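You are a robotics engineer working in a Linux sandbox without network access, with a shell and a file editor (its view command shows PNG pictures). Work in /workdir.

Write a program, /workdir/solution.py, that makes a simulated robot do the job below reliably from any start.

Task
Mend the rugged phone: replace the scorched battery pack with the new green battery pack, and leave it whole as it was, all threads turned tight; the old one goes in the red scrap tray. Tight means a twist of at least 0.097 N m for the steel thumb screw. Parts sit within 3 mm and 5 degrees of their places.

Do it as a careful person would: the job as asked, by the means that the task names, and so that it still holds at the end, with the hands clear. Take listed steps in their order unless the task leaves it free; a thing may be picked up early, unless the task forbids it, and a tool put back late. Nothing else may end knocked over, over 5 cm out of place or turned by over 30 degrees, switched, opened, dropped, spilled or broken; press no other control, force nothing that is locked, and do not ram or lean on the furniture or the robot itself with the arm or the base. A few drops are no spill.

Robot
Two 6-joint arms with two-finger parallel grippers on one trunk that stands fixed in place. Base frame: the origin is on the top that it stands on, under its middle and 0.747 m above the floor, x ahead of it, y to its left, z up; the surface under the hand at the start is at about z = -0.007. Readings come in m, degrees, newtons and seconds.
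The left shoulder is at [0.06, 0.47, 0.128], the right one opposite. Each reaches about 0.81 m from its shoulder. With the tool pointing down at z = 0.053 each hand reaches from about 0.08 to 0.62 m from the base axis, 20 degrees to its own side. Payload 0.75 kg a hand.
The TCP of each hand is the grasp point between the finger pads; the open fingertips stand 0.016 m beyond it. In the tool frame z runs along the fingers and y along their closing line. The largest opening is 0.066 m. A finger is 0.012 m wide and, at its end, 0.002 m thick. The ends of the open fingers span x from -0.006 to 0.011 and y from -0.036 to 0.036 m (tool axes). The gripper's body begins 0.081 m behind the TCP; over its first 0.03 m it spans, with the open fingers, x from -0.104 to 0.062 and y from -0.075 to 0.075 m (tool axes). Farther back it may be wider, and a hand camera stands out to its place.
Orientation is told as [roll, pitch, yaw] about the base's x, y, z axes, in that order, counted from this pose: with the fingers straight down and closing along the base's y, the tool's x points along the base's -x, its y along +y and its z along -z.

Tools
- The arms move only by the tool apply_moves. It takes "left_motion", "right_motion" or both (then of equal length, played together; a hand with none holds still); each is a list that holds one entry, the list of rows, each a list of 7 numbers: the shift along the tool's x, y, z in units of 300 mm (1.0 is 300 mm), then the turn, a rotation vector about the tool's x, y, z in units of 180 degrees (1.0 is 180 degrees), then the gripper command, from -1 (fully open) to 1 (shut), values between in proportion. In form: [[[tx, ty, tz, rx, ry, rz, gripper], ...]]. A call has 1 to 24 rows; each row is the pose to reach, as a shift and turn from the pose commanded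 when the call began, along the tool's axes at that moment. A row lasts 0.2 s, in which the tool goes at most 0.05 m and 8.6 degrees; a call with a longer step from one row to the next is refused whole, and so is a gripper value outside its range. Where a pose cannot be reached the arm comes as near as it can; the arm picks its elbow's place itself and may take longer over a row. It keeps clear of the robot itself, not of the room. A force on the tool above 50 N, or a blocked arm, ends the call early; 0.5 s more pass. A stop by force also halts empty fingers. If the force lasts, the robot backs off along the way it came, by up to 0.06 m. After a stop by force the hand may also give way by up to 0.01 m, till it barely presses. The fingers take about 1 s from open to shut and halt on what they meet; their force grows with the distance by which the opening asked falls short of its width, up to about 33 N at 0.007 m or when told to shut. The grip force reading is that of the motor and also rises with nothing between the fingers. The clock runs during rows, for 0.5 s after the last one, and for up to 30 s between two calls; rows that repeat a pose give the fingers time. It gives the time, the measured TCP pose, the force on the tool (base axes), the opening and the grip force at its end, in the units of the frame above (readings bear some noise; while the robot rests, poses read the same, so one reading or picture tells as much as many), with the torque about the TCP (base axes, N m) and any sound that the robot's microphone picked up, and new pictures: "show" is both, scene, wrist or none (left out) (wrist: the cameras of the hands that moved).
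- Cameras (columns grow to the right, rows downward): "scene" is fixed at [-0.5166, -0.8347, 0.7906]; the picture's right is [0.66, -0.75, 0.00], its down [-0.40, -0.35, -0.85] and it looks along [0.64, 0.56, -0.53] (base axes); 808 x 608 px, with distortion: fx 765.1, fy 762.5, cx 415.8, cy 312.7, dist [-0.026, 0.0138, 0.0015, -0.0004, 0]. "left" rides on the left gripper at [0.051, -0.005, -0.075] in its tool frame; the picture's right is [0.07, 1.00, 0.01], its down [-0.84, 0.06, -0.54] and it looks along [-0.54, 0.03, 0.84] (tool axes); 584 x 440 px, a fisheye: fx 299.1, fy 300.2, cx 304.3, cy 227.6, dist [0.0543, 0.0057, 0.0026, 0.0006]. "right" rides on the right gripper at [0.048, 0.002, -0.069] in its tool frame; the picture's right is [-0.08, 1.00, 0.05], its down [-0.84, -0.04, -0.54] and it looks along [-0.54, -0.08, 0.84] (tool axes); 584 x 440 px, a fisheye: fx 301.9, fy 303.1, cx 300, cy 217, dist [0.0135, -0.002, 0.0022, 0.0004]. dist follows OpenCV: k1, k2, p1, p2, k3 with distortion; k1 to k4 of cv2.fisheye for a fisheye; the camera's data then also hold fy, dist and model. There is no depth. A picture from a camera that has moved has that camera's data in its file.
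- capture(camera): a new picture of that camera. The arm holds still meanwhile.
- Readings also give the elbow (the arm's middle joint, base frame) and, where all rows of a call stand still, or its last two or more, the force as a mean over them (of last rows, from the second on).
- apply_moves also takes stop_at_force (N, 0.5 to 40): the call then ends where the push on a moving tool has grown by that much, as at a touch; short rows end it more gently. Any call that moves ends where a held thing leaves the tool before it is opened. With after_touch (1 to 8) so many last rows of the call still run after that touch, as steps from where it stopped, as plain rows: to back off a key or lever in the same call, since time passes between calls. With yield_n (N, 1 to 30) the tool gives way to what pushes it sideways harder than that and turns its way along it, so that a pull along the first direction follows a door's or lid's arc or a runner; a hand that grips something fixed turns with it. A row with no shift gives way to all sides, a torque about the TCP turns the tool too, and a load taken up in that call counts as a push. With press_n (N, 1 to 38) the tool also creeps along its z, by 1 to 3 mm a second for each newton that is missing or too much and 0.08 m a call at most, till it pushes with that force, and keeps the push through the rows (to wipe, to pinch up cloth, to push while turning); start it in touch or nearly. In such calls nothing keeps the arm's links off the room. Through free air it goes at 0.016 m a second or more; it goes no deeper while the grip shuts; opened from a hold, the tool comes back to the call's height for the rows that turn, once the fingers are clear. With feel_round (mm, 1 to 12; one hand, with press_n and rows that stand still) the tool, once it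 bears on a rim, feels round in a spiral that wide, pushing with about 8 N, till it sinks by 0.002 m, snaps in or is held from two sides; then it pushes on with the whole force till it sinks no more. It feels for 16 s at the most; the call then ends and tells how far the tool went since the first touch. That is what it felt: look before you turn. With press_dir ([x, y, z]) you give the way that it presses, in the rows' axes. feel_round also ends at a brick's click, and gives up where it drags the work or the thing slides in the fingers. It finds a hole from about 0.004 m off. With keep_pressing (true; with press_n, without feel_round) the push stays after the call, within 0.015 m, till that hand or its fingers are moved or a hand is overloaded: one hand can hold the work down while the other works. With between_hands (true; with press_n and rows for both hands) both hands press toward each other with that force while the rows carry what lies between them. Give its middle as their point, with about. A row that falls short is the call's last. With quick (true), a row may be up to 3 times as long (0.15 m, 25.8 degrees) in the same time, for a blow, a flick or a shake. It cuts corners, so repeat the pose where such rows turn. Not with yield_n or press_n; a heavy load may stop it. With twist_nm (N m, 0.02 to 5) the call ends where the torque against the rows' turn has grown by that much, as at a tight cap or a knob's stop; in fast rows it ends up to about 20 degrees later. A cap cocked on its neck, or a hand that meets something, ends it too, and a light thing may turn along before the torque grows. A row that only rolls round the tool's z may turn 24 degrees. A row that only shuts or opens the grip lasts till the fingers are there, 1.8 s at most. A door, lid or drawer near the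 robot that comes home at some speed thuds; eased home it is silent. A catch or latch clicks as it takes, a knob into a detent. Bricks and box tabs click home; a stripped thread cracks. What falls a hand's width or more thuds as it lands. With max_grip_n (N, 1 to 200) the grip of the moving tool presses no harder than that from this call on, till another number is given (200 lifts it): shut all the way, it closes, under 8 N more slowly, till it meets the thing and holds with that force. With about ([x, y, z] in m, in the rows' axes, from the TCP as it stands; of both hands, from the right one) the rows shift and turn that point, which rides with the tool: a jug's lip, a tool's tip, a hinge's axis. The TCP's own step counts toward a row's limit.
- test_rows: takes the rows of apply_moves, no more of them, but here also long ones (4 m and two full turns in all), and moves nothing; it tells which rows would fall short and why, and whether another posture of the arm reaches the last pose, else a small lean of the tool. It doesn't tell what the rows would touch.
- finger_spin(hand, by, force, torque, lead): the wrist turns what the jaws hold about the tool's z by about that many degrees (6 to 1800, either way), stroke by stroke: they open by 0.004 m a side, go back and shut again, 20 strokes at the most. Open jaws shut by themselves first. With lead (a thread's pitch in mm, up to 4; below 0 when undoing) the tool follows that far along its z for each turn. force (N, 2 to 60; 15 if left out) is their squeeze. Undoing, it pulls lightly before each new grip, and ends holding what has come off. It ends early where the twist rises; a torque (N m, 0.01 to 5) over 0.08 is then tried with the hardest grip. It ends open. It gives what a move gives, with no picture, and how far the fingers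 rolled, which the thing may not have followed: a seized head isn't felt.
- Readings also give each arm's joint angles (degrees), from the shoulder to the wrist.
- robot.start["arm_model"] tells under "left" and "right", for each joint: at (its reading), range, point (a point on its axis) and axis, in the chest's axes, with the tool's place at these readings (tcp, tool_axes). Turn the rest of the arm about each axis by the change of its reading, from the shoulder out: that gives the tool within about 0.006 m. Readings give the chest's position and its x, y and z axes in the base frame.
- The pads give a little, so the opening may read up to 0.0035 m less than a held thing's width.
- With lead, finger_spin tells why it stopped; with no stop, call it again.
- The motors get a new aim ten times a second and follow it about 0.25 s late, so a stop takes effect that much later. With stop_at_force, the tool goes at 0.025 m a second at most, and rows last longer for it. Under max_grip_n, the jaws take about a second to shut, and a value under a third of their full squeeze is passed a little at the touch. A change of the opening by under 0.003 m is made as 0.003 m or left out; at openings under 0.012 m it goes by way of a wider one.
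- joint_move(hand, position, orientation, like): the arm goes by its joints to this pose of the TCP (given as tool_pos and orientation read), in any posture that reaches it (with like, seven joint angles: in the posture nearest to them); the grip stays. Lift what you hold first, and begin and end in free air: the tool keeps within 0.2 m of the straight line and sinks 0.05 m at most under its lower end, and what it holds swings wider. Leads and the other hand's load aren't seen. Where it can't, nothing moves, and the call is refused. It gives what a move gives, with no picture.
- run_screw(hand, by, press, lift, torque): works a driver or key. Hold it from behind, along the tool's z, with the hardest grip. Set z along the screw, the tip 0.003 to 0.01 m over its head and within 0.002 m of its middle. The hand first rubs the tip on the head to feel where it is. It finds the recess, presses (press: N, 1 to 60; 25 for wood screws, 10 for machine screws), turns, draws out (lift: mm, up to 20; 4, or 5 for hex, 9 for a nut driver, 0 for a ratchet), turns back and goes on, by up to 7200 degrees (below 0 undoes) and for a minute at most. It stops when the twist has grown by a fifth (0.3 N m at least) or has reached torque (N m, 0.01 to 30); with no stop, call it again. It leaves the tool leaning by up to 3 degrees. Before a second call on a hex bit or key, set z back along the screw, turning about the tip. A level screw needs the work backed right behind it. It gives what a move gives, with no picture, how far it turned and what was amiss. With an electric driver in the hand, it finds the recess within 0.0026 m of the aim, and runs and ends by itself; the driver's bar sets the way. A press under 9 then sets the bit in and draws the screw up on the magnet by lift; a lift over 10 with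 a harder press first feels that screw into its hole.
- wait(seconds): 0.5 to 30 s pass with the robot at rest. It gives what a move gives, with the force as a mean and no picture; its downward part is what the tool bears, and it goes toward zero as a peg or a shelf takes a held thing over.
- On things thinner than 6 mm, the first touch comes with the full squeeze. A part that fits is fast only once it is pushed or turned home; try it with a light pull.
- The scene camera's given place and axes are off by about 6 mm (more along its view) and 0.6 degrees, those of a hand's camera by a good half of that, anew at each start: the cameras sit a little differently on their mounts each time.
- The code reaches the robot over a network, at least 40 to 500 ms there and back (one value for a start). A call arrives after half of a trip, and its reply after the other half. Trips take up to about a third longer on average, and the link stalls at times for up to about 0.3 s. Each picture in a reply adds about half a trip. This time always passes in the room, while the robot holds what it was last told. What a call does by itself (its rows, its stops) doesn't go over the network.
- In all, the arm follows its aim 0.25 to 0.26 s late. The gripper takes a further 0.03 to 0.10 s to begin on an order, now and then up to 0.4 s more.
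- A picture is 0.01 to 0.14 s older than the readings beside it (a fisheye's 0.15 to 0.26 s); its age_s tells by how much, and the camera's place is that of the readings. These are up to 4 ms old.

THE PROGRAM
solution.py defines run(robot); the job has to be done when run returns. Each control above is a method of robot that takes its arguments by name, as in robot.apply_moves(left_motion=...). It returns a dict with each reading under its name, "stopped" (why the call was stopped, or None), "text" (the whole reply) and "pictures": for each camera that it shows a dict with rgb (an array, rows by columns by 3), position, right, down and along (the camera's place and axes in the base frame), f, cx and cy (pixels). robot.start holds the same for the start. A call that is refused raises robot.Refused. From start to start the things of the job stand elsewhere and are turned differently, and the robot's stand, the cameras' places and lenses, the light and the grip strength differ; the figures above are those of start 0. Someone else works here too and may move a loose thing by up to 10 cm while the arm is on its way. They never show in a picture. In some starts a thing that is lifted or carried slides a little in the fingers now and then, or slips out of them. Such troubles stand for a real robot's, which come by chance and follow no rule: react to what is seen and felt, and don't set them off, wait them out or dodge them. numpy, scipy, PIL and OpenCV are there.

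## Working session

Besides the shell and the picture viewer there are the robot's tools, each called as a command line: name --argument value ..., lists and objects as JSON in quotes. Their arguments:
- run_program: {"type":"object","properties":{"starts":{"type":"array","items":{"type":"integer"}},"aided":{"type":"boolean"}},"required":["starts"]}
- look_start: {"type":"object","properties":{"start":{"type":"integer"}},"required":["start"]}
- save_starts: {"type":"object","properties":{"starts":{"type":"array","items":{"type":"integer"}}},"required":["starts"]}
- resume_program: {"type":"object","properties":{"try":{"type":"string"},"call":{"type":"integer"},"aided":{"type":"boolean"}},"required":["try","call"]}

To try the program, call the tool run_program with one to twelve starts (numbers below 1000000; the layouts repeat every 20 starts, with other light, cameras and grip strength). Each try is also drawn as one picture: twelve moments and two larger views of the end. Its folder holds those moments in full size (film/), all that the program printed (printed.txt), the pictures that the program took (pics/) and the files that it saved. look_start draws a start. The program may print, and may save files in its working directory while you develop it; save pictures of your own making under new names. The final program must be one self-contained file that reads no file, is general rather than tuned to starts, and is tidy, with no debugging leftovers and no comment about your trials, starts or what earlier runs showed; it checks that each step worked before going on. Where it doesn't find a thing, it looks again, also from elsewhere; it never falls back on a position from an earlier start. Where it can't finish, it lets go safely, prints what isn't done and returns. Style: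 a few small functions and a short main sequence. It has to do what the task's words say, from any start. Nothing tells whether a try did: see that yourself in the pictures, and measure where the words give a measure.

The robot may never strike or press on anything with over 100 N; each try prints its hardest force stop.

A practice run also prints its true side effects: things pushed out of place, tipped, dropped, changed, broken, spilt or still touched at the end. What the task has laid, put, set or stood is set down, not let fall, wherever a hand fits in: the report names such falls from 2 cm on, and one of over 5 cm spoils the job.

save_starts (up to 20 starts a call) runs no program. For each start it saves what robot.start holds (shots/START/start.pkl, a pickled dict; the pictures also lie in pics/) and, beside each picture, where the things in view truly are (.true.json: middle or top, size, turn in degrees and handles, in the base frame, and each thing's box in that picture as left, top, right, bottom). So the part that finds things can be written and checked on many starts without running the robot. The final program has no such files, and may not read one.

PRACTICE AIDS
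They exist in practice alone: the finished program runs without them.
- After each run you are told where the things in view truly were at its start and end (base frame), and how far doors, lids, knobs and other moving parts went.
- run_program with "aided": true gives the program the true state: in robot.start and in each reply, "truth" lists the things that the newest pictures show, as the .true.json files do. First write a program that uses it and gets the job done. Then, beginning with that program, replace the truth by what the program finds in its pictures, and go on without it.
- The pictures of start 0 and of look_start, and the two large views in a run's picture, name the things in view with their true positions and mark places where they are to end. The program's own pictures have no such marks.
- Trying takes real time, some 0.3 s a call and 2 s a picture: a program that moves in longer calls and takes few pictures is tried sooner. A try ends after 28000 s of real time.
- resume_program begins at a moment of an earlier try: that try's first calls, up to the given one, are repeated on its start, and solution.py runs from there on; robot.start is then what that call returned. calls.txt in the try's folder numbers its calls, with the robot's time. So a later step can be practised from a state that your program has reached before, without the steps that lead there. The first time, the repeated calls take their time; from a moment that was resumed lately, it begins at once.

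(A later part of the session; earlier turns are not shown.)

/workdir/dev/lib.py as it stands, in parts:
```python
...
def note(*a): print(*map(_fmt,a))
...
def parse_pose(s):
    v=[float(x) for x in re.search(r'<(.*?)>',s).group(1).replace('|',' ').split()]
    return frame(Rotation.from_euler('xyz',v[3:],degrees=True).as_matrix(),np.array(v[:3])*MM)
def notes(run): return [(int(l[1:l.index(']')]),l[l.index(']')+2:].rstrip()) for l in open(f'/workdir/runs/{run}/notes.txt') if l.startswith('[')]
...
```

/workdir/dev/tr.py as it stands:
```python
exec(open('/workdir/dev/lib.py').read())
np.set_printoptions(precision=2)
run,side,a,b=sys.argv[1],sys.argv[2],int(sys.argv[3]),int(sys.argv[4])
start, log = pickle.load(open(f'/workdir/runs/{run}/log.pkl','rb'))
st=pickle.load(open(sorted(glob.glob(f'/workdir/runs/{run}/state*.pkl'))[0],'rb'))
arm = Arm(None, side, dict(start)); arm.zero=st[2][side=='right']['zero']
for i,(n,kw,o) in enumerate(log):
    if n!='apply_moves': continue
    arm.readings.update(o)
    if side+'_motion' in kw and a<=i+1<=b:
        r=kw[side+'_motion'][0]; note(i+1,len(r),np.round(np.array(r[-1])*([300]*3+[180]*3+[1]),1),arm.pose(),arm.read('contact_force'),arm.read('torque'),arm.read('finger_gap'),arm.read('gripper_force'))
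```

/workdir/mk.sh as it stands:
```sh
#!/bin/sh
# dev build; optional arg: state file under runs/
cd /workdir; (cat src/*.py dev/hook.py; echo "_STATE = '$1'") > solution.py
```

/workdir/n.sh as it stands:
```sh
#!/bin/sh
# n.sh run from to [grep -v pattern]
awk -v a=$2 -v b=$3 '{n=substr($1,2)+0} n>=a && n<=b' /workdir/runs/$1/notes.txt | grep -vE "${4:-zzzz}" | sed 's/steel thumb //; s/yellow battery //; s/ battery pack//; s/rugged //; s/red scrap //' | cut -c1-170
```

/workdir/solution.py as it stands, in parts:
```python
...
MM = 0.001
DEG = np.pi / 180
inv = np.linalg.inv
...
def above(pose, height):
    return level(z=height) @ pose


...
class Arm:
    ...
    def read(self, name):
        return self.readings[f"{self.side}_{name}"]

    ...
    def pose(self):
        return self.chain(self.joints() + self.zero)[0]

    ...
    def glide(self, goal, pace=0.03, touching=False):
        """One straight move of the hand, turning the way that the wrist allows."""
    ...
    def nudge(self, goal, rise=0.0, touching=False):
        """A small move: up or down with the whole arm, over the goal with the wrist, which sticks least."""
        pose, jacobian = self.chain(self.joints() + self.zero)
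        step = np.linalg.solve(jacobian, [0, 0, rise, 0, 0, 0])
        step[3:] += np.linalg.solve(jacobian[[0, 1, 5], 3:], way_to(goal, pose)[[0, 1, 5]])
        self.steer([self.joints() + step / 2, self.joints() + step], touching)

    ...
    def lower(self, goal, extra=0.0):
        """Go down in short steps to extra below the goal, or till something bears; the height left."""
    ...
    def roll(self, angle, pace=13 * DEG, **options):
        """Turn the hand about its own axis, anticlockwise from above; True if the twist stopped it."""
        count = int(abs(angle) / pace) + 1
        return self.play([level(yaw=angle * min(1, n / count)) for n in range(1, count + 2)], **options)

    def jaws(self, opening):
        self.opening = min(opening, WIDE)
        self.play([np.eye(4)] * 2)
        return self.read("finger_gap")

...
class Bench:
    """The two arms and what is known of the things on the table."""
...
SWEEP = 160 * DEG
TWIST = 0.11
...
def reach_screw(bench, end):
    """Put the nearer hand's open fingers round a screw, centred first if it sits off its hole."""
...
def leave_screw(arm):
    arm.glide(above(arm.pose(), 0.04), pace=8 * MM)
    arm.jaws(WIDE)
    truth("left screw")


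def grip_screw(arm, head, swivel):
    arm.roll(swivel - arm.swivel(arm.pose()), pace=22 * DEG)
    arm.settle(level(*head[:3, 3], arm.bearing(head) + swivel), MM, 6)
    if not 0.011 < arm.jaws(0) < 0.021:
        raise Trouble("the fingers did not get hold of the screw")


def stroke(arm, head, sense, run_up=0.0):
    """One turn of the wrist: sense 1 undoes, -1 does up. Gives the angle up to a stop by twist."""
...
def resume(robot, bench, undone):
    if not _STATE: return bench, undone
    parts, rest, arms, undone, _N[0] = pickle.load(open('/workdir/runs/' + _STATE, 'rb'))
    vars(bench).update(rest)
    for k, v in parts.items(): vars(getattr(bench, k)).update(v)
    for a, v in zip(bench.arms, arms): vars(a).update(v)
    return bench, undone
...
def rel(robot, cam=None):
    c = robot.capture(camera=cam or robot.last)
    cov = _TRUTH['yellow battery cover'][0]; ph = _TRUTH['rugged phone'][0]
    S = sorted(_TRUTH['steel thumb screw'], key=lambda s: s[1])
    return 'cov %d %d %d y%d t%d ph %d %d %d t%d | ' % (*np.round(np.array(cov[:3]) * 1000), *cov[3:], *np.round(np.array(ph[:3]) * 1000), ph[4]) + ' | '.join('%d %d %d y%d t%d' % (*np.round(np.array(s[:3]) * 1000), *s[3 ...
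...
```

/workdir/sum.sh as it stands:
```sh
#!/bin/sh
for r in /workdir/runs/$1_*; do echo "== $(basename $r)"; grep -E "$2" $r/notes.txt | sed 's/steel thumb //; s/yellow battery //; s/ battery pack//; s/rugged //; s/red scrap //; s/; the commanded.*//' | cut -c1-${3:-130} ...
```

run_program --starts '[10,12,14,15,16,17,18,19,1,4]' --aided true

```text
start 10: the program ran to its end; ended at 1149 s after 667 calls; force stops 0; side effects: none; picture: runs/028_start10/film.png
truly, at the start (base frame, m): new green battery pack middle [0.156, 0.209, -0.003], turned 137.0 degrees; yellow battery cover middle [0.241, -0.019, 0.02], turned -96.0 degrees; steel thumb screw middle [0.248, 0.038, 0.025], turned 132.0 degrees; steel thumb screw middle [0.235, -0.076, 0.023], turned -96.0 degrees; red scrap tray top [0.182, -0.237, -0.005], turned -98.0 degrees; leaflet middle [0.44, 0.006, 0.128], turned -96.0 degrees; rugged phone middle [0.243, -0.006, 0.007], turned -96.0 degrees; red scrap tray middle [0.182, -0.237, 0.005], turned -98.0 degrees
truly, at the end (base frame, m): yellow battery cover middle [0.243, -0.02, 0.02], turned -96.0 degrees; steel thumb screw middle [0.248, 0.038, 0.023], turned -37.0 degrees; steel thumb screw middle [0.235, -0.076, 0.023], turned 69.0 degrees; scorched battery pack middle [0.183, -0.233, 0.001], turned -98.0 degrees; red scrap tray top [0.182, -0.234, -0.005], turned -97.0 degrees; red scrap tray middle [0.182, -0.234, 0.005], turned -97.0 degrees; new white screen middle [0.298, 0.53, 0.011], turned -146.0 degrees; ribbed parts rest middle [0.273, 0.567, 0.0], turned -146.0 degrees; screenless blue phone middle [0.245, 0.608, 0.013], turned -146.0 degrees; rugged phone middle [0.243, -0.006, 0.007], turned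 -96.0 degrees; leaflet middle [0.44, 0.006, 0.128], turned -96.0 degrees; red press pad middle [0.214, 0.719, -0.004], turned -136.0 degrees
The phone is mended.

start 12: the program ran to its end; ended at 1481 s after 738 calls; force stops 0; side effects: none; picture: runs/028_start12/film.png
truly, at the start (base frame, m): new green battery pack middle [0.149, 0.221, -0.001], turned 134.0 degrees; yellow battery cover middle [0.328, 0.062, 0.021], turned -93.0 degrees; steel thumb screw middle [0.331, 0.117, 0.025], turned 167.0 degrees; steel thumb screw middle [0.325, 0.008, 0.024], turned 67.0 degrees; red scrap tray top [0.279, -0.181, -0.004], turned -75.0 degrees; rugged phone middle [0.329, 0.075, 0.008], turned -93.0 degrees; leaflet middle [0.529, 0.074, 0.118], turned -82.0 degrees; red scrap tray middle [0.279, -0.181, 0.007], turned -75.0 degrees
truly, at the end (base frame, m): yellow battery cover middle [0.328, 0.064, 0.021], turned -94.0 degrees; steel thumb screw middle [0.331, 0.117, 0.024], turned -129.0 degrees; steel thumb screw middle [0.324, 0.008, 0.024], turned -130.0 degrees; scorched battery pack middle [0.278, -0.18, 0.003], turned -73.0 degrees; red scrap tray top [0.279, -0.181, -0.004], turned -75.0 degrees; red scrap tray middle [0.279, -0.181, 0.007], turned -75.0 degrees; screenless blue phone middle [0.302, 0.64, 0.014], turned -76.0 degrees; rugged phone middle [0.329, 0.075, 0.008], turned -94.0 degrees; ribbed parts rest middle [0.355, 0.653, 0.001], turned -76.0 degrees; new white screen middle [0.402, 0.666, 0.011], turned -76.0 degrees; leaflet middle [0.529, 0.074, 0.118], turned -82.0 degrees
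Trouble: stopped in row 8 (left hand): the held thing left the tool; the commanded pose is now the measured one
The phone is mended.

start 14: the program ran to its end; ended at 1112 s after 673 calls; force stops 0; side effects: none; picture: runs/028_start14/film.png
truly, at the start (base frame, m): new green battery pack middle [0.26, 0.118, 0.002], turned -14.0 degrees; yellow battery cover middle [0.337, -0.033, 0.022], turned -92.0 degrees; steel thumb screw middle [0.338, 0.018, 0.025], turned -92.0 degrees; steel thumb screw middle [0.335, -0.083, 0.025], turned -92.0 degrees; red scrap tray top [0.325, -0.256, 0.0], turned -79.0 degrees; rugged phone middle [0.337, -0.021, 0.01], turned -92.0 degrees; leaflet middle [0.536, 0.073, 0.127], turned -90.0 degrees; red scrap tray middle [0.325, -0.256, 0.011], turned -79.0 degrees; screenless blue phone middle [0.361, 0.484, 0.019], turned -61.0 degrees
truly, at the end (base frame, m): yellow battery cover middle [0.336, -0.032, 0.022], turned -92.0 degrees; steel thumb screw middle [0.339, 0.018, 0.025], turned -116.0 degrees; steel thumb screw middle [0.335, -0.083, 0.025], turned -106.0 degrees; scorched battery pack middle [0.325, -0.251, 0.006], turned -78.0 degrees; red scrap tray top [0.325, -0.254, 0.0], turned -79.0 degrees; red scrap tray middle [0.325, -0.254, 0.011], turned -79.0 degrees; screenless blue phone middle [0.361, 0.484, 0.019], turned -61.0 degrees; ribbed parts rest middle [0.402, 0.507, 0.005], turned -61.0 degrees; new white screen middle [0.44, 0.528, 0.016], turned -61.0 degrees; rugged phone middle [0.337, -0.021, 0.01], turned -92.0 degrees; leaflet middle [0.536, 0.073, 0.127], turned -90.0 degrees; red press pad middle [0.22, 0.735, 0.001], turned -51.0 degrees
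Trouble: stopped in row 3 (right hand): the held thing left the tool; the commanded pose is now the measured one
Trouble: the new pack has moved
The phone is mended.

start 15: the program ran to its end; ended at 2215 s after 1121 calls; force stops 0; side effects: none; picture: runs/028_start15/film.png
truly, at the start (base frame, m): new green battery pack middle [0.133, 0.108, 0.002], turned 122.0 degrees; yellow battery cover middle [0.362, 0.046, 0.023], turned -96.0 degrees; steel thumb screw middle [0.367, 0.095, 0.026], turned 125.0 degrees; steel thumb screw middle [0.357, -0.004, 0.026], turned 175.0 degrees; red scrap tray top [0.324, -0.187, 0.001], turned -83.0 degrees; rugged phone middle [0.363, 0.057, 0.011], turned -96.0 degrees; red scrap tray middle [0.324, -0.187, 0.011], turned -83.0 degrees; leaflet middle [0.58, 0.044, 0.13], turned -91.0 degrees
truly, at the end (base frame, m): yellow battery cover middle [0.362, 0.046, 0.023], turned -96.0 degrees; steel thumb screw middle [0.367, 0.095, 0.025], turned -142.0 degrees; steel thumb screw middle [0.357, -0.004, 0.025], turned 7.0 degrees; scorched battery pack middle [0.324, -0.184, 0.006], turned -83.0 degrees; red scrap tray top [0.324, -0.187, 0.001], turned -83.0 degrees; red scrap tray middle [0.324, -0.187, 0.011], turned -83.0 degrees; screenless blue phone middle [0.397, 0.593, 0.019], turned -65.0 degrees; ribbed parts rest middle [0.444, 0.615, 0.006], turned -65.0 degrees; rugged phone middle [0.363, 0.057, 0.011], turned -96.0 degrees; new white screen middle [0.486, 0.634, 0.016], turned -65.0 degrees
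Trouble: the phone still hung on the cover
Trouble: stopped in row 5 (right hand): the held thing left the tool; the commanded pose is now the measured one
Trouble: the phone still hung on the cover
Trouble: stopped in row 12 (right hand): the held thing left the tool; the commanded pose is now the measured one
The phone is mended.

start 16: the program ran to its end; ended at 1310 s after 688 calls; force stops 0; side effects: none; picture: runs/028_start16/film.png
truly, at the start (base frame, m): new green battery pack middle [0.227, -0.173, 0.005], turned 105.0 degrees; yellow battery cover middle [0.323, -0.151, 0.026], turned -93.0 degrees; steel thumb screw middle [0.326, -0.1, 0.029], turned -111.0 degrees; steel thumb screw middle [0.32, -0.202, 0.029], turned -118.0 degrees; red scrap tray top [0.28, -0.38, 0.003], turned -113.0 degrees; new white screen middle [0.357, 0.473, 0.018], turned -53.0 degrees; ribbed parts rest middle [0.322, 0.446, 0.008], turned -53.0 degrees; screenless blue phone middle [0.283, 0.417, 0.02], turned -53.0 degrees; red scrap tray middle [0.28, -0.38, 0.014], turned -113.0 degrees; red press pad middle [0.272, 0.641, 0.004], turned -120.0 degrees; leaflet middle [0.623, 0.696, 0.122], turned -93.0 degrees; rugged phone middle [0.324, -0.139, 0.014], turned -93.0 degrees; leaflet middle [0.532, -0.085, 0.122], turned -98.0 degrees
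truly, at the end (base frame, m): yellow battery cover middle [0.324, -0.152, 0.026], turned -94.0 degrees; steel thumb screw middle [0.326, -0.1, 0.029], turned 154.0 degrees; steel thumb screw middle [0.32, -0.202, 0.029], turned 151.0 degrees; scorched battery pack middle [0.283, -0.379, 0.009], turned 69.0 degrees; red scrap tray top [0.28, -0.38, 0.003], turned -113.0 degrees; screenless blue phone middle [0.283, 0.417, 0.02], turned -53.0 degrees; red scrap tray middle [0.28, -0.38, 0.014], turned -113.0 degrees; ribbed parts rest middle [0.322, 0.446, 0.008], turned -53.0 degrees; new white screen middle [0.357, 0.473, 0.018], turned -53.0 degrees; rugged phone middle [0.324, -0.139, 0.014], turned -93.0 degrees; red press pad middle [0.272, 0.641, 0.004], turned -120.0 degrees; leaflet middle [0.532, -0.085, 0.122], turned -98.0 degrees
The phone is mended.

start 17: the program ran to its end; ended at 1180 s after 644 calls; force stops 0; side effects: none; picture: runs/028_start17/film.png
truly, at the start (base frame, m): new green battery pack middle [0.14, 0.258, 0.0], turned 109.0 degrees; yellow battery cover middle [0.24, 0.003, 0.02], turned -89.0 degrees; steel thumb screw middle [0.239, 0.052, 0.022], turned -89.0 degrees; steel thumb screw middle [0.241, -0.046, 0.023], turned -135.0 degrees; red scrap tray top [0.237, -0.225, -0.002], turned -94.0 degrees; leaflet middle [0.413, 0.011, 0.122], turned -87.0 degrees; red scrap tray middle [0.237, -0.225, 0.008], turned -94.0 degrees; rugged phone middle [0.24, 0.014, 0.008], turned -89.0 degrees
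truly, at the end (base frame, m): yellow battery cover middle [0.24, 0.004, 0.02], turned -89.0 degrees; steel thumb screw middle [0.239, 0.053, 0.022], turned 19.0 degrees; steel thumb screw middle [0.241, -0.046, 0.022], turned -21.0 degrees; scorched battery pack middle [0.237, -0.222, 0.003], turned -93.0 degrees; red scrap tray top [0.237, -0.225, -0.002], turned -94.0 degrees; red scrap tray middle [0.237, -0.225, 0.008], turned -94.0 degrees; new white screen middle [0.295, 0.55, 0.014], turned -126.0 degrees; ribbed parts rest middle [0.256, 0.579, 0.003], turned -126.0 degrees; screenless blue phone middle [0.212, 0.611, 0.016], turned -126.0 degrees; rugged phone middle [0.24, 0.014, 0.008], turned -89.0 degrees; leaflet middle [0.413, 0.011, 0.122], turned -87.0 degrees
The phone is mended.

start 18: the program ran to its end; ended at 1089 s after 675 calls; force stops 0; side effects: none; picture: runs/028_start18/film.png
truly, at the start (base frame, m): new green battery pack middle [0.158, 0.016, 0.0], turned 128.0 degrees; yellow battery cover middle [0.258, -0.087, 0.022], turned -93.0 degrees; steel thumb screw middle [0.261, -0.033, 0.026], turned 72.0 degrees; steel thumb screw middle [0.255, -0.141, 0.025], turned -93.0 degrees; red scrap tray top [0.215, -0.316, -0.002], turned -104.0 degrees; leaflet middle [0.449, -0.02, 0.136], turned -92.0 degrees; rugged phone middle [0.259, -0.075, 0.009], turned -93.0 degrees; red scrap tray middle [0.215, -0.316, 0.008], turned -104.0 degrees
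truly, at the end (base frame, m): yellow battery cover middle [0.258, -0.088, 0.022], turned -93.0 degrees; steel thumb screw middle [0.261, -0.034, 0.025], turned 17.0 degrees; steel thumb screw middle [0.255, -0.141, 0.025], turned 161.0 degrees; scorched battery pack middle [0.216, -0.315, 0.004], turned -106.0 degrees; red scrap tray top [0.215, -0.316, -0.002], turned -104.0 degrees; screenless blue phone middle [0.259, 0.452, 0.015], turned -62.0 degrees; red scrap tray middle [0.215, -0.316, 0.008], turned -104.0 degrees; ribbed parts rest middle [0.306, 0.477, 0.003], turned -62.0 degrees; new white screen middle [0.348, 0.5, 0.013], turned -62.0 degrees; rugged phone middle [0.259, -0.075, 0.009], turned -94.0 degrees; red press pad middle [0.15, 0.68, -0.001], turned -107.0 degrees; leaflet middle [0.449, -0.02, 0.136], turned -92.0 degrees
The phone is mended.

start 19: the program ran to its end; ended at 1578 s after 1008 calls; force stops 0; side effects: none; picture: runs/028_start19/film.png
truly, at the start (base frame, m): new green battery pack middle [0.151, 0.276, -0.003], turned -132.0 degrees; yellow battery cover middle [0.258, 0.01, 0.02], turned -88.0 degrees; steel thumb screw middle [0.256, 0.066, 0.023], turned -88.0 degrees; steel thumb screw middle [0.26, -0.047, 0.023], turned -88.0 degrees; red scrap tray top [0.238, -0.223, -0.006], turned -99.0 degrees; leaflet middle [0.458, 0.075, 0.125], turned -94.0 degrees; red scrap tray middle [0.238, -0.223, 0.005], turned -99.0 degrees; rugged phone middle [0.257, 0.023, 0.006], turned -88.0 degrees
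truly, at the end (base frame, m): yellow battery cover middle [0.257, 0.011, 0.02], turned -88.0 degrees; steel thumb screw middle [0.256, 0.067, 0.022], turned 167.0 degrees; steel thumb screw middle [0.26, -0.046, 0.022], turned 168.0 degrees; scorched battery pack middle [0.241, -0.222, 0.0], turned -96.0 degrees; red scrap tray top [0.24, -0.222, -0.006], turned -99.0 degrees; red scrap tray middle [0.24, -0.222, 0.005], turned -99.0 degrees; screenless blue phone middle [0.166, 0.61, 0.011], turned -70.0 degrees; ribbed parts rest middle [0.21, 0.626, -0.001], turned -70.0 degrees; new white screen middle [0.249, 0.64, 0.008], turned -70.0 degrees; leaflet middle [0.458, 0.075, 0.125], turned -94.0 degrees; rugged phone middle [0.257, 0.023, 0.006], turned -88.0 degrees
Trouble: the scrap tray has moved
Trouble: the scrap tray has moved
Trouble: the scrap tray has moved
Trouble: the scrap tray has moved
Trouble: the scrap tray has moved
Trouble: the scrap tray has moved
Trouble: the scrap tray has moved
The phone is mended.

start 1: the program ran to its end; ended at 1250 s after 716 calls; force stops 0; side effects: none; picture: runs/028_start1/film.png
truly, at the start (base frame, m): new green battery pack middle [0.211, 0.09, 0.003], turned -54.0 degrees; yellow battery cover middle [0.286, -0.124, 0.025], turned -91.0 degrees; steel thumb screw middle [0.287, -0.069, 0.028], turned -91.0 degrees; steel thumb screw middle [0.285, -0.178, 0.028], turned -140.0 degrees; red scrap tray top [0.253, -0.356, 0.0], turned -93.0 degrees; new white screen middle [0.391, 0.487, 0.015], turned -106.0 degrees; screenless blue phone middle [0.305, 0.512, 0.018], turned -106.0 degrees; ribbed parts rest middle [0.35, 0.499, 0.005], turned -106.0 degrees; red scrap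 tray middle [0.253, -0.356, 0.01], turned -93.0 degrees; leaflet middle [0.556, 0.734, 0.12], turned -91.0 degrees; red press pad middle [0.174, 0.656, 0.002], turned -63.0 degrees; rugged phone middle [0.286, -0.111, 0.012], turned -91.0 degrees
truly, at the end (base frame, m): yellow battery cover middle [0.286, -0.124, 0.025], turned -92.0 degrees; steel thumb screw middle [0.288, -0.069, 0.028], turned -80.0 degrees; steel thumb screw middle [0.285, -0.178, 0.028], turned -115.0 degrees; scorched battery pack middle [0.256, -0.351, 0.006], turned -94.0 degrees; red scrap tray top [0.253, -0.356, 0.0], turned -93.0 degrees; red scrap tray middle [0.253, -0.356, 0.01], turned -93.0 degrees; screenless blue phone middle [0.305, 0.512, 0.018], turned -106.0 degrees; ribbed parts rest middle [0.35, 0.499, 0.005], turned -106.0 degrees; new white screen middle [0.391, 0.487, 0.015], turned -106.0 degrees; rugged phone middle [0.286, -0.111, 0.012], turned -91.0 degrees; red press pad middle [0.174, 0.656, 0.002], turned -63.0 degrees; leaflet middle [0.514, -0.038, 0.12], turned -91.0 degrees
The phone is mended.

start 4: the program ran to its end; ended at 1237 s after 808 calls; force stops 0; side effects: none; picture: runs/028_start4/film.png
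truly, at the start (base frame, m): new green battery pack middle [0.173, 0.112, 0.003], turned 85.0 degrees; yellow battery cover middle [0.332, -0.151, 0.023], turned -91.0 degrees; steel thumb screw middle [0.333, -0.101, 0.026], turned -86.0 degrees; steel thumb screw middle [0.331, -0.201, 0.026], turned -91.0 degrees; red scrap tray top [0.294, -0.381, 0.001], turned -73.0 degrees; rugged phone middle [0.332, -0.139, 0.011], turned -91.0 degrees; leaflet middle [0.575, -0.083, 0.135], turned -90.0 degrees; red scrap tray middle [0.294, -0.381, 0.012], turned -73.0 degrees
truly, at the end (base frame, m): yellow battery cover middle [0.332, -0.152, 0.023], turned -92.0 degrees; steel thumb screw middle [0.333, -0.101, 0.026], turned 97.0 degrees; steel thumb screw middle [0.33, -0.201, 0.026], turned 116.0 degrees; scorched battery pack middle [0.297, -0.378, 0.007], turned -74.0 degrees; red scrap tray top [0.294, -0.381, 0.001], turned -73.0 degrees; red scrap tray middle [0.294, -0.381, 0.012], turned -73.0 degrees; screenless blue phone middle [0.358, 0.413, 0.019], turned -84.0 degrees; ribbed parts rest middle [0.412, 0.418, 0.006], turned -84.0 degrees; new white screen middle [0.46, 0.423, 0.016], turned -84.0 degrees; red press pad middle [0.197, 0.561, 0.002], turned -54.0 degrees; rugged phone middle [0.332, -0.14, 0.011], turned -91.0 degrees; leaflet middle [0.575, -0.083, 0.135], turned -90.0 degrees
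Trouble: the scrap tray has moved
Trouble: something lies under the scorched pack
The phone is mended.
```

```bash
cd /workdir; ./sum.sh 028 'see scrap tray.*score 0\.[0-3]' 110 | head -50; ./n.sh 028_start4 330 420 | grep -E "TROUB|lower|TRUE.*(scorch|tray)|see scrap" | head -40
```

```text
== 028_start1
[40] see scrap tray <232.0 -334.0 22.9|0.0 0.0 178.0> score 0.2175 share 1
[42] see scrap tray <26.5 -514.0 22.9|0.0 0.0 90.0> score 0.1552 share 1
[351] see scrap tray <249.5 -352.5 22.9|0.0 0.0 86.0> score 0.2708 share 1
== 028_start10
[318] see scrap tray <182.0 -234.0 18.5|0.0 0.0 82.0> score 0.26 share 1
== 028_start12
[380] see scrap tray <278.0 -183.0 19.6|0.0 0.0 106.0> score 0.3092 share 1
== 028_start14
[366] see scrap tray <329.0 -252.0 23.4|0.0 0.0 102.0> score 0.3163 share 1
== 028_start15
[730] see scrap tray <326.0 -189.0 23.5|0.0 0.0 98.0> score 0.3484 share 1
== 028_start16
[40] see scrap tray <308.5 -362.5 26.9|0.0 0.0 158.0> score 0.2842 share 1
[313] see scrap tray <284.0 -376.5 26.9|0.0 0.0 -110.0> score 0.3433 share 1
== 028_start17
[328] see scrap tray <225.5 -295.5 20.7|0.0 0.0 86.0> score 0.2953 share 1
[332] see scrap tray <231.0 -230.0 20.7|0.0 0.0 86.0> score 0.3377 share 1
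== 028_start18
[345] see scrap tray <212.0 -319.5 20.9|0.0 0.0 74.0> score 0.3175 share 1
== 028_start19
[338] see scrap tray <237.5 -228.0 17.7|0.0 0.0 82.0> score 0.2242 share 1
[381] see scrap tray <238.0 -227.5 17.7|0.0 0.0 82.0> score 0.2379 share 1
[422] see scrap tray <237.0 -227.0 17.7|0.0 0.0 82.0> score 0.2287 share 1
[464] see scrap tray <237.5 -226.5 17.7|0.0 0.0 82.0> score 0.2429 share 1
[508] see scrap tray <238.0 -227.5 17.7|0.0 0.0 82.0> score 0.233 share 1
[554] see scrap tray <237.0 -227.0 17.7|0.0 0.0 82.0> score 0.2271 share 1
[606] see scrap tray <237.5 -228.0 17.7|0.0 0.0 82.0> score 0.2215 share 1
[651] see scrap tray <238.0 -226.0 17.7|0.0 0.0 82.0> score 0.2602 share 1
== 028_start4
[41] see scrap tray <271.0 -361.0 22.0|0.0 0.0 14.0> score 0.2421 share 1
[43] see scrap tray <395.5 -22.0 22.0|0.0 0.0 70.0> score 0.1863 share 1
[346] see scrap tray <297.5 -379.5 22.0|0.0 0.0 106.0> score 0.2398 share 1
[387] see scrap tray <296.5 -379.0 22.0|0.0 0.0 106.0> score 0.2771 share 1
[437] see scrap tray <297.5 -379.5 22.0|0.0 0.0 106.0> score 0.2515 share 1
[332]   lower <0.8 -1.0 8.7|-0.3 0.0 0.1> [0.6, 1.0, 2.0]
[333]   lower <-0.3 0.6 4.3|-0.0 0.4 -0.2> [1.3, 0.6, 1.5]
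[334]   lower <0.1 -0.4 0.9|-0.3 0.3 0.2> [-0.1, 0.8, 2.8]
[335]   lower <0.3 -0.3 0.0|-0.2 0.3 0.2> [1.1, 0.4, 3.4]
[343]    TRUE picked scorched [(0.332, -0.151, 0.029, -91.0, 0)]
[346] see scrap tray <297.5 -379.5 22.0|0.0 0.0 106.0> score 0.2398 share 1
[346] TROUBLE the scrap tray has moved
[347]    TRUE trouble scorched [(0.303, -0.397, 0.049, -73.0, 1)]
[353]   lower <-0.3 -0.9 12.5|0.2 0.2 -0.1> [-1.2, -0.6, 0.5]
[354]   lower <0.6 -0.5 9.0|0.3 -0.1 0.0> [-0.3, 0.8, 1.6]
[355]   lower <-0.6 0.8 4.8|0.6 0.1 -0.1> [0.3, -1.0, 3.1]
[356]   lower <-1.0 0.5 3.3|0.7 0.2 -0.3> [-1.7, -1.2, 8.0]
[360]    TRUE released scorched [(0.333, -0.15, 0.02, -91.0, 0)]
[364] see scrap tray <297.5 -379.5 22.0|0.0 0.0 106.0> score 0.8654 share 1
[375]   lower <0.2 -0.8 4.9|0.2 -0.2 -0.1> [1.0, 0.6, 2.9]
[376]   lower <1.1 1.0 0.5|0.8 -0.4 -0.3> [0.7, 1.4, 2.8]
[384]    TRUE picked scorched [(0.331, -0.15, 0.033, -91.0, 0)]
[387] see scrap tray <296.5 -379.0 22.0|0.0 0.0 106.0> score 0.2771 share 1
[392]   lower <1.5 -0.9 9.8|-0.4 0.1 0.4> [-0.1, -0.2, 4.3]
[393]   lower <1.7 -2.5 7.9|-0.8 -0.0 0.0> [0.2, 0.5, 11.3]
[393] TROUBLE something lies under the scorched pack
[394]    TRUE trouble scorched [(0.296, -0.375, 0.008, -73.0, 2)]
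[401]   lower <4.3 0.3 13.1|0.0 0.1 -0.0> [-0.1, 1.0, 4.6]
[402]   lower <5.1 0.4 13.1|-0.0 -0.1 0.1> [-1.7, -0.3, 10.2]
[403]   lower <8.7 -0.4 31.8|0.1 -0.3 -0.1> [-3.1, -2.0, 8.7]
[407]    TRUE released scorched [(0.332, -0.141, 0.022, -91.0, 4)]
[411] see scrap tray <297.0 -380.0 22.0|0.0 0.0 106.0> score 0.8604 share 1
```

```bash
cd /workdir && ./n.sh 028_start15 40 700 | grep -E "TRUE.*(screw \[|cover)|head|lift|TROUB|stroke|grasp" | sed '/stroke/s/<[^>]*|[^>]*>//' | cut -c1-120 | awk '/stroke/{printf "%s:%s ", $4, $5; next} {print}' | sed 's/inf://g'
```

```text
[54] head [-1.2  0.  -0. ] 0.6916
-0.13 -0.09 -0.09 -0.05 -0.1 -0.08 -0.07 -0.15 -0.11 -0.1 -0.1 -0.08 -0.12 -0.08 -0.1 -0.09 -0.1 -0.13 [201]    TRUE left screw cover [(0.363, 0.046, 0.023, -96.0, 0)]
[201]    TRUE left screw screw [(0.367, 0.095, 0.026, 125.0, 0), (0.357, -0.004, 0.028, 110.0, 0)]
[207] head [-0.4 -0.4 -0. ] 0.7418
-0.1 -0.05 -0.07 -0.14 -0.1 -0.09 -0.09 -0.12 -0.11 -0.06 -0.08 -0.1 -0.05 -0.09 -0.06 -0.05 -0.1 -0.06 [305]    TRUE left screw screw [(0.368, 0.095, 0.028, 8.0, 0), (0.358, -0.004, 0.028, 110.0, 0)]
[324] grasp <-0.1 -0.3 -0.8|0.2 -0.0 -0.2>
[330] lift 0.008732 [1.21 2.8 ]
[337]    TRUE released cover [(0.362, 0.045, 0.023, -95.0, 0)]
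[337]    TRUE released screw [(0.368, 0.095, 0.028, 5.0, 0), (0.358, -0.004, 0.028, 112.0, 0)]
[343] head [0.4 0.4 0. ] 0.6064
13.28:-0.25 -0.11 -0.08 -0.11 -0.09 [396]    TRUE left screw cover [(0.363, 0.045, 0.023, -96.0, 0)]
[396]    TRUE left screw screw [(0.367, 0.094, 0.028, 12.0, 0), (0.357, -0.004, 0.028, -56.0, 0)]
[402] head [ 0.4 -1.2  0. ] 0.6998
7.648:-0.18 4.981:-0.12 -0.1 [430]    TRUE left screw cover [(0.362, 0.045, 0.023, -95.0, 0)]
[430]    TRUE left screw screw [(0.367, 0.094, 0.028, 34.0, 0), (0.358, -0.004, 0.028, -56.0, 0)]
[430] TROUBLE the phone still hung on the cover
[451] grasp <0.3 0.7 -0.9|0.5 0.3 0.1>
[457] lift 0.007042 [0.89 3.63]
[465]    TRUE released cover [(0.363, 0.044, 0.023, -96.0, 0)]
[465]    TRUE released screw [(0.367, 0.095, 0.028, 40.0, 0), (0.358, -0.004, 0.028, -56.0, 0)]
[471] head [1.2 0.8 0. ] 0.6362
3.748:-0.17 [496] TROUBLE stopped in row 5 (right hand): the held thing left the tool; the commanded pose is now the measured one
[497]    TRUE trouble cover [(0.362, 0.047, 0.023, -96.0, 0)]
[497]    TRUE trouble screw [(0.367, 0.096, 0.028, 40.0, 0), (0.357, -0.003, 0.028, -56.0, 0)]
[520] grasp <0.4 0.2 0.8|0.1 0.1 -0.1>
[526] lift 0.007668 [1.97 1.18]
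[533]    TRUE released cover [(0.363, 0.046, 0.023, -96.0, 0)]
[533]    TRUE released screw [(0.367, 0.095, 0.028, 40.0, 0), (0.358, -0.004, 0.028, -56.0, 0)]
[539] head [-0.4  0.4 -0. ] 0.6146
-0.11 -0.1 -0.1 -0.07 [572]    TRUE left screw cover [(0.363, 0.045, 0.023, -96.0, 0)]
[572]    TRUE left screw screw [(0.367, 0.095, 0.028, 40.0, 0), (0.357, -0.005, 0.028, -9.0, 0)]
[578] head [ 0.4 -0.8  0. ] 0.7064
8.686:-0.04 -0.07 -0.04 -0.08 -0.1 [614]    TRUE left screw cover [(0.363, 0.046, 0.023, -96.0, 0)]
[614]    TRUE left screw screw [(0.368, 0.095, 0.028, -149.0, 0), (0.357, -0.004, 0.028, -9.0, 0)]
[614] TROUBLE the phone still hung on the cover
[636] grasp <0.6 -0.0 0.5|0.0 -0.2 -0.2>
[642] lift 0.008879 [ 0.23 -0.93]
[644]    TRUE picked cover [(0.363, 0.046, 0.034, -96.0, 0)]
[644]    TRUE picked screw [(0.368, 0.095, 0.037, -148.0, 0), (0.358, -0.004, 0.037, -10.0, 0)]
[657]    TRUE released cover [(0.228, 0.164, 0.002, -96.0, 0)]
[657]    TRUE released screw [(0.233, 0.214, 0.009, -148.0, 0), (0.223, 0.115, 0.009, -10.0, 0)]
[680] grasp <-0.0 -0.7 0.5|-0.2 -0.0 -0.2>
[685] lift 0.008117 [-0.29 -0.24]
```

```bash
cd /workdir && python dev/tr.py 028_start15 left 322 333; python - <<'E'
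exec(open('dev/lib.py').read())
import os
for run in sorted(os.path.basename(r) for r in glob.glob('runs/028_*')+glob.glob('runs/022_*')):
    N=notes(run); out=[]; last=None; aim=False
    for n,l in N:
        if l.startswith('  lower'): last=parse_pose(l)[2,3]/MM; aim=False
        if l.startswith('aim'): aim=True
        if l.startswith('see') and 'tray' not in l: what=l[4:7]
        if 'TRUE released' in l and last is not None and not aim: out.append('%s %.1f'%(what,last)); last=None
    print(run[4:],out)
E
cat > dev/x.py <<'E'


def _run(robot):
    bench = Bench(robot); bench, _ = resume(robot, bench, [])
    arm = bench.left; arm.opening = 0; arm.lead = np.zeros(6); robot.last = 'left'
    start = arm.pose()
    note('grip', rel(robot))
    arm.glide(above(start, 0.014), pace=0.007)
    note('up', inv(start) @ arm.pose(), rel(robot))
E
./mk.sh 028_start15/state305.pkl; cat dev/x.py >> solution.py
```

```text
322 3 [-1.6 -0.9  4.5  0.2 -0.4  0.8 -1. ] <367.6 45.2 20.6|0.6 -0.1 -96.2> [2.1, -2.1, 2.4] [0.06, 0.0, 0.1] 0.0661 0.1
323 3 [-0.2 -0.7  0.3  0.1 -0.1 -0.7 -1. ] <366.4 45.6 19.0|0.2 -0.0 -96.1> [-2.2, 3.5, 1.5] [0.0, -0.07, 0.0] 0.0661 0
325 2 [0. 0. 0. 0. 0. 0. 1.] <365.4 46.1 18.7|-0.1 0.1 -95.9> [-2.3, 4.4, 1.6] [-0.17, 0.11, -0.08] 0.0535 32.3
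327 3 [ -2.9   3.5 -21.   -1.3  -1.4   0.1   1. ] <365.3 45.2 21.3|-0.2 0.1 -95.9> [0.4, 0.8, -3.3] [-0.02, -0.08, -0.06] 0.0535 33.2
328 3 [ 0.8 -0.2 -4.9 -0.   0.2 -0.1  1. ] <364.8 47.2 24.1|-0.4 0.6 -95.9> [2.3, -1.6, -7.9] [0.04, -0.02, -0.02] 0.0535 32.6
329 3 [-0.8  0.7 -3.1 -0.2 -0.3  0.1  1. ] <365.2 46.8 27.4|-0.4 0.7 -95.9> [-0.3, 1.6, -5.8] [0.04, -0.02, -0.01] 0.0535 33.1
331 3 [ 2.7 -3.8 20.6  1.3  1.3  0.   1. ] <366.5 45.3 26.6|0.0 0.3 -95.9> [1.2, -1.9, 0.6] [0.17, -0.01, -0.02] 0.0535 32.7
332 3 [-0.2 -0.1  4.5  0.  -0.1  0.   1. ] <366.6 44.9 22.3|0.0 0.2 -95.9> [0.5, -0.6, 0.8] [0.17, 0.0, -0.06] 0.0535 32.9
333 3 [-0.1  0.1  3.6  0.   0.   0.   1. ] <366.4 44.9 19.0|0.1 -0.0 -95.9> [4.8, -4.2, 3.9] [-0.05, 0.09, -0.03] 0.0535 32.9
start10 ['cov 0.5']
start11 ['cov 0.5', 'cov -0.5', 'sco 0.7']
start4 ['cov 0.5', 'cov 1.2', 'sco 2.1', 'new -0.4']
start5 ['cov -0.1', 'sco -0.8', 'new -0.3']
start6 ['cov -0.2', 'sco 0.3', 'cov -0.2']
start7 ['cov 0.2', 'sco 1.1']
start8 ['cov 0.0', 'sco -0.3', 'sco -0.2']
start9 ['cov 0.1', 'sco 0.3', 'sco 2.0']
start1 ['cov 0.9', 'sco 1.1', 'new -0.7']
start10 ['cov 0.2', 'sco 0.8']
start12 ['cov 0.1', 'sco -0.4', 'sco 0.6']
start14 ['cov 0.3', 'sco -0.0']
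start15 ['cov 0.3', 'cov 0.8', 'cov 0.3', 'cov 0.1', 'sco -1.1', 'sco 1.6']
start16 ['cov -0.1', 'sco -0.9']
start17 ['cov 0.5', 'sco 0.3']
start18 ['cov 0.7', 'sco 0.7']
start19 ['cov 0.8', 'sco 4.8', 'sco 29.8', 'sco 28.3', 'sco 28.8', 'sco 28.8', 'sco 29.7', 'sco 6.9', 'sco 3.9']
start4 ['cov 1.8', 'sco 3.3', 'sco 31.8', 'sco 1.8', 'new 1.5']
```

resume_program --try "028_start15" --call 326 --aided true

```text
start 15: the program ran to its end; ended at 712 s after 5 calls; force stops 0; side effects: mend cover is still touched; picture: runs/029_start15/film.png
truly, at the start (base frame, m): new green battery pack middle [0.133, 0.108, 0.002], turned 122.0 degrees; yellow battery cover middle [0.362, 0.046, 0.023], turned -96.0 degrees; steel thumb screw middle [0.367, 0.095, 0.026], turned 125.0 degrees; steel thumb screw middle [0.357, -0.004, 0.026], turned 175.0 degrees; red scrap tray top [0.324, -0.187, 0.001], turned -83.0 degrees; rugged phone middle [0.363, 0.057, 0.011], turned -96.0 degrees; red scrap tray middle [0.324, -0.187, 0.011], turned -83.0 degrees; leaflet middle [0.58, 0.044, 0.13], turned -91.0 degrees
truly, at the end (base frame, m): new green battery pack middle [0.133, 0.108, 0.002], turned 122.0 degrees; yellow battery cover middle [0.361, 0.047, 0.028], turned -95.0 degrees; steel thumb screw middle [0.366, 0.096, 0.032], turned 10.0 degrees; steel thumb screw middle [0.357, -0.003, 0.031], turned 110.0 degrees; red scrap tray top [0.324, -0.187, 0.001], turned -83.0 degrees; rugged phone middle [0.363, 0.057, 0.012], turned -96.0 degrees; leaflet middle [0.58, 0.044, 0.13], turned -91.0 degrees; red scrap tray middle [0.324, -0.187, 0.011], turned -83.0 degrees
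```

```bash
cd /workdir && ./n.sh $(ls runs | tail -1) 0 1000 TRUE
```

```text
[306] grip cov 361 46 23 y-95 t0 ph 364 57 11 t0 | 358 -4 28 y110 t0 | 367 95 28 y7 t0
[308] up <-0.8 -1.2 5.0|-0.5 0.7 -0.1> cov 361 47 28 y-95 t1 ph 363 57 12 t1 | 357 -3 31 y110 t1 | 366 96 32 y10 t1
```

```bash
cd /workdir && for r in runs/028_start{4,19,15,16}; do grep -B1 "hold" $r/notes.txt | grep -A1 "see scorched" | grep -v '^--' | paste - - | awk '{printf "%s %s %s %s %s %s | ", $13, $16,$17,$18,$19,$20}' | cut -c1-620; echo; done
cat > dev/x.py <<'E'


def _run(robot):
    bench = Bench(robot); bench, _ = resume(robot, bench, [])
    for end in (1, -1):
        arm, head = reach_screw(bench, end)
        stroke(arm, head, 1)
        note('after stroke', rel(robot))
        for h in (1.5, 2.5, 3.5, 5):
            grip_screw(arm, head, -SWEEP * (1 + arm.sign) / 2)
            s = arm.pose()
            for _ in range(3):
                if (arm.pose() - s)[2, 3] < (h - .5) * MM: arm.nudge(s, h * MM - (arm.pose() - s)[2, 3])
            note('lifted', (arm.pose() - s)[2, 3], rel(robot))
            arm.lower(s)
            st = arm.roll(40 * DEG, twist_nm=TWIST)
            note('back, blocked', st, arm.read('torque')[2], rel(robot))
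            arm.jaws(0.03)
            if st: break
        leave_screw(arm)
E
./mk.sh 028_start15/state305.pkl; cat dev/x.py >> solution.py
```

```text
0.9775 <0.2 -0.0 5.5|-0.3 -0.3 0.1> | 0.9101 <0.1 -0.1 5.4|-0.1 -0.4 0.1> | 0.8295 <-1.8 1.0 10.3|-1.2 3.6 -0.9> | 0.6667 <-0.9 0.3 7.2|-2.0 0.8 -0.8> | 0.9551 <-1.4 -0.0 4.9|-1.1 0.3 0.3> | 0.8652 <-1.5 -0.1 5.0|-1.1 0.3 0.3> | 0.8202 <-3.4 1.0 6.8|-0.9 5.4 -0.7> | 0.7191 <-3.5 1.2 8.1|-1.6 7.2 -1.2> | 0.6588 <-5.3 0.6 12.2|1.0 13.7 1.7> | 0.9889 <0.1 -0.1 6.0|-0.1 -3.7 0.1> | 0.9778 <0.1 -0.1 6.0|-0.3 -3.7 0.1> | 0.8539 <-1.0 0.7 9.3|-0.9 -0.4 -0.7> | 0.8778 <-0.6 -0.0 6.8|0.0 -4.0 0.2> | 

0.9556 <1.2 -0.1 6.6|-0.8 -0.8 -0.0> | 0.9333 <1.2 -0.1 6.6|-0.9 -0.8 -0.0> | 0.9667 <-0.9 0.0 7.3|-0.8 -1.7 0.0> | 0.5632 <-0.9 0.0 7.3|-0.8 -1.7 0.0> | 0.9457 <0.2 -0.1 6.4|-0.5 -3.5 -0.1> | 0.9239 <0.3 -0.1 6.2|-0.4 -3.5 -0.1> | 0.9333 <-1.3 -0.1 7.1|-0.4 -3.6 0.0> | 0.8851 <-1.3 1.8 14.7|-0.9 -4.6 0.9> | 0.9667 <1.1 -0.0 7.7|-0.4 -3.7 0.2> | 0.9556 <1.1 -0.0 7.7|-0.6 -3.6 0.2> | 0.9556 <-0.5 -0.0 8.2|-0.4 -4.3 0.1> | 0.7159 <-1.2 -0.1 15.1|-1.1 -4.0 0.3> | 0.9565 <0.6 -0.1 6.8|-0.2 -4.2 -0.2> | 0.913 <0.6 -0.1 6.8|-0.4 -4.2 -0.2> | 0.9111 <-0.9 -0.2 7.8|-0.0 -3.9 0.1> | 0.7586 <-1.2 1.3 15.9|-0.6 -2.5 -0.0> |

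0.9888 <0.4 0.1 5.3|-0.4 0.2 -179.8> | 0.8222 <-0.9 0.2 5.8|-0.7 1.3 -179.5> | 0.8352 <-0.7 0.1 5.3|-1.0 1.4 -179.5> | 0.8523 <-1.9 -0.1 5.9|0.3 -3.0 0.4> | 0.8276 <-2.1 0.1 7.1|0.1 -1.6 0.4> | 

0.978 <0.1 -0.2 4.6|-0.3 -0.4 -0.1> | 0.8556 <-0.9 -0.2 4.9|-0.7 -1.4 -0.2> | 0.8652 <-1.2 0.1 5.3|-1.2 -1.9 0.0> | 0.9667 <-0.9 -0.1 4.8|-0.8 -1.9 -0.3> | 
```

resume_program --try "028_start15" --call 305 --aided true

```text
start 15: the program ran to its end; ended at 823 s after 92 calls; force stops 0; side effects: none; picture: runs/030_start15/film.png
truly, at the start (base frame, m): new green battery pack middle [0.133, 0.108, 0.002], turned 122.0 degrees; yellow battery cover middle [0.362, 0.046, 0.023], turned -96.0 degrees; steel thumb screw middle [0.367, 0.095, 0.026], turned 125.0 degrees; steel thumb screw middle [0.357, -0.004, 0.026], turned 175.0 degrees; red scrap tray top [0.324, -0.187, 0.001], turned -83.0 degrees; rugged phone middle [0.363, 0.057, 0.011], turned -96.0 degrees; red scrap tray middle [0.324, -0.187, 0.011], turned -83.0 degrees; leaflet middle [0.58, 0.044, 0.13], turned -91.0 degrees
truly, at the end (base frame, m): new green battery pack middle [0.133, 0.108, 0.002], turned 122.0 degrees; yellow battery cover middle [0.362, 0.046, 0.023], turned -96.0 degrees; steel thumb screw middle [0.367, 0.095, 0.028], turned -88.0 degrees; steel thumb screw middle [0.357, -0.004, 0.028], turned 81.0 degrees; red scrap tray top [0.324, -0.187, 0.001], turned -83.0 degrees; rugged phone middle [0.363, 0.056, 0.011], turned -96.0 degrees; red scrap tray middle [0.324, -0.187, 0.011], turned -83.0 degrees; leaflet middle [0.58, 0.044, 0.13], turned -91.0 degrees; screenless blue phone middle [0.397, 0.593, 0.019], turned -65.0 degrees; ribbed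 parts rest middle [0.444, 0.615, 0.006], turned -65.0 degrees; new white screen middle [0.486, 0.634, 0.016], turned -65.0 degrees
```

```bash
cd /workdir && ./n.sh $(ls runs | tail -1) 0 1000 'TRUE|lower|see'
```

```text
[309] head [ 1.2 -0.4  0. ] 0.6878
[319] stroke 1 inf <0.5 -0.6 0.3|-0.4 0.0 45.5> -0.07 0.0142
[321] after stroke cov 362 46 23 y-96 t0 ph 364 57 11 t0 | 358 -3 28 y110 t0 | 367 96 28 y169 t0
[325] lifted 0.003209 cov 362 46 23 y-96 t0 ph 364 57 11 t0 | 358 -3 28 y110 t0 | 368 95 32 y165 t0
[328] back, blocked False -0.09 cov 363 47 23 y-95 t0 ph 363 57 11 t0 | 357 -3 28 y110 t0 | 367 96 29 y-155 t0
[334] lifted 0.002302 cov 363 47 23 y-95 t0 ph 364 57 11 t0 | 358 -3 28 y110 t0 | 368 96 31 y-158 t0
[337] back, blocked False -0.09 cov 363 47 23 y-95 t0 ph 364 57 11 t0 | 358 -3 28 y110 t0 | 367 96 28 y-118 t0
[345] lifted 0.00355 cov 363 46 23 y-95 t0 ph 364 57 11 t0 | 358 -3 28 y110 t0 | 369 94 32 y-119 t0
[349] back, blocked False -0.05 cov 363 46 23 y-95 t0 ph 364 57 11 t0 | 358 -3 28 y110 t0 | 367 95 28 y-80 t0
[354] lifted 0.006561 cov 363 46 23 y-95 t0 ph 364 57 11 t0 | 358 -3 28 y110 t0 | 368 95 35 y-86 t1
[359] back, blocked True 0.07 cov 363 46 23 y-96 t0 ph 364 57 11 t0 | 358 -3 28 y110 t0 | 367 96 28 y-88 t0
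[368] head [0.4 0.8 0. ] 0.6156
[380] stroke 1 13.62 <0.4 1.1 -0.5|-0.3 -0.0 -2.6> -0.34 0.0144
[382] after stroke cov 363 45 23 y-95 t0 ph 363 57 11 t0 | 357 -4 28 y112 t0 | 367 95 28 y-88 t0
[388] lifted 0.003919 cov 363 46 23 y-96 t0 ph 364 57 11 t0 | 359 -3 32 y112 t1 | 367 95 28 y-88 t0
[391] back, blocked True 0.12 cov 362 46 23 y-96 t0 ph 363 56 11 t0 | 357 -4 28 y81 t0 | 367 95 28 y-88 t0
```

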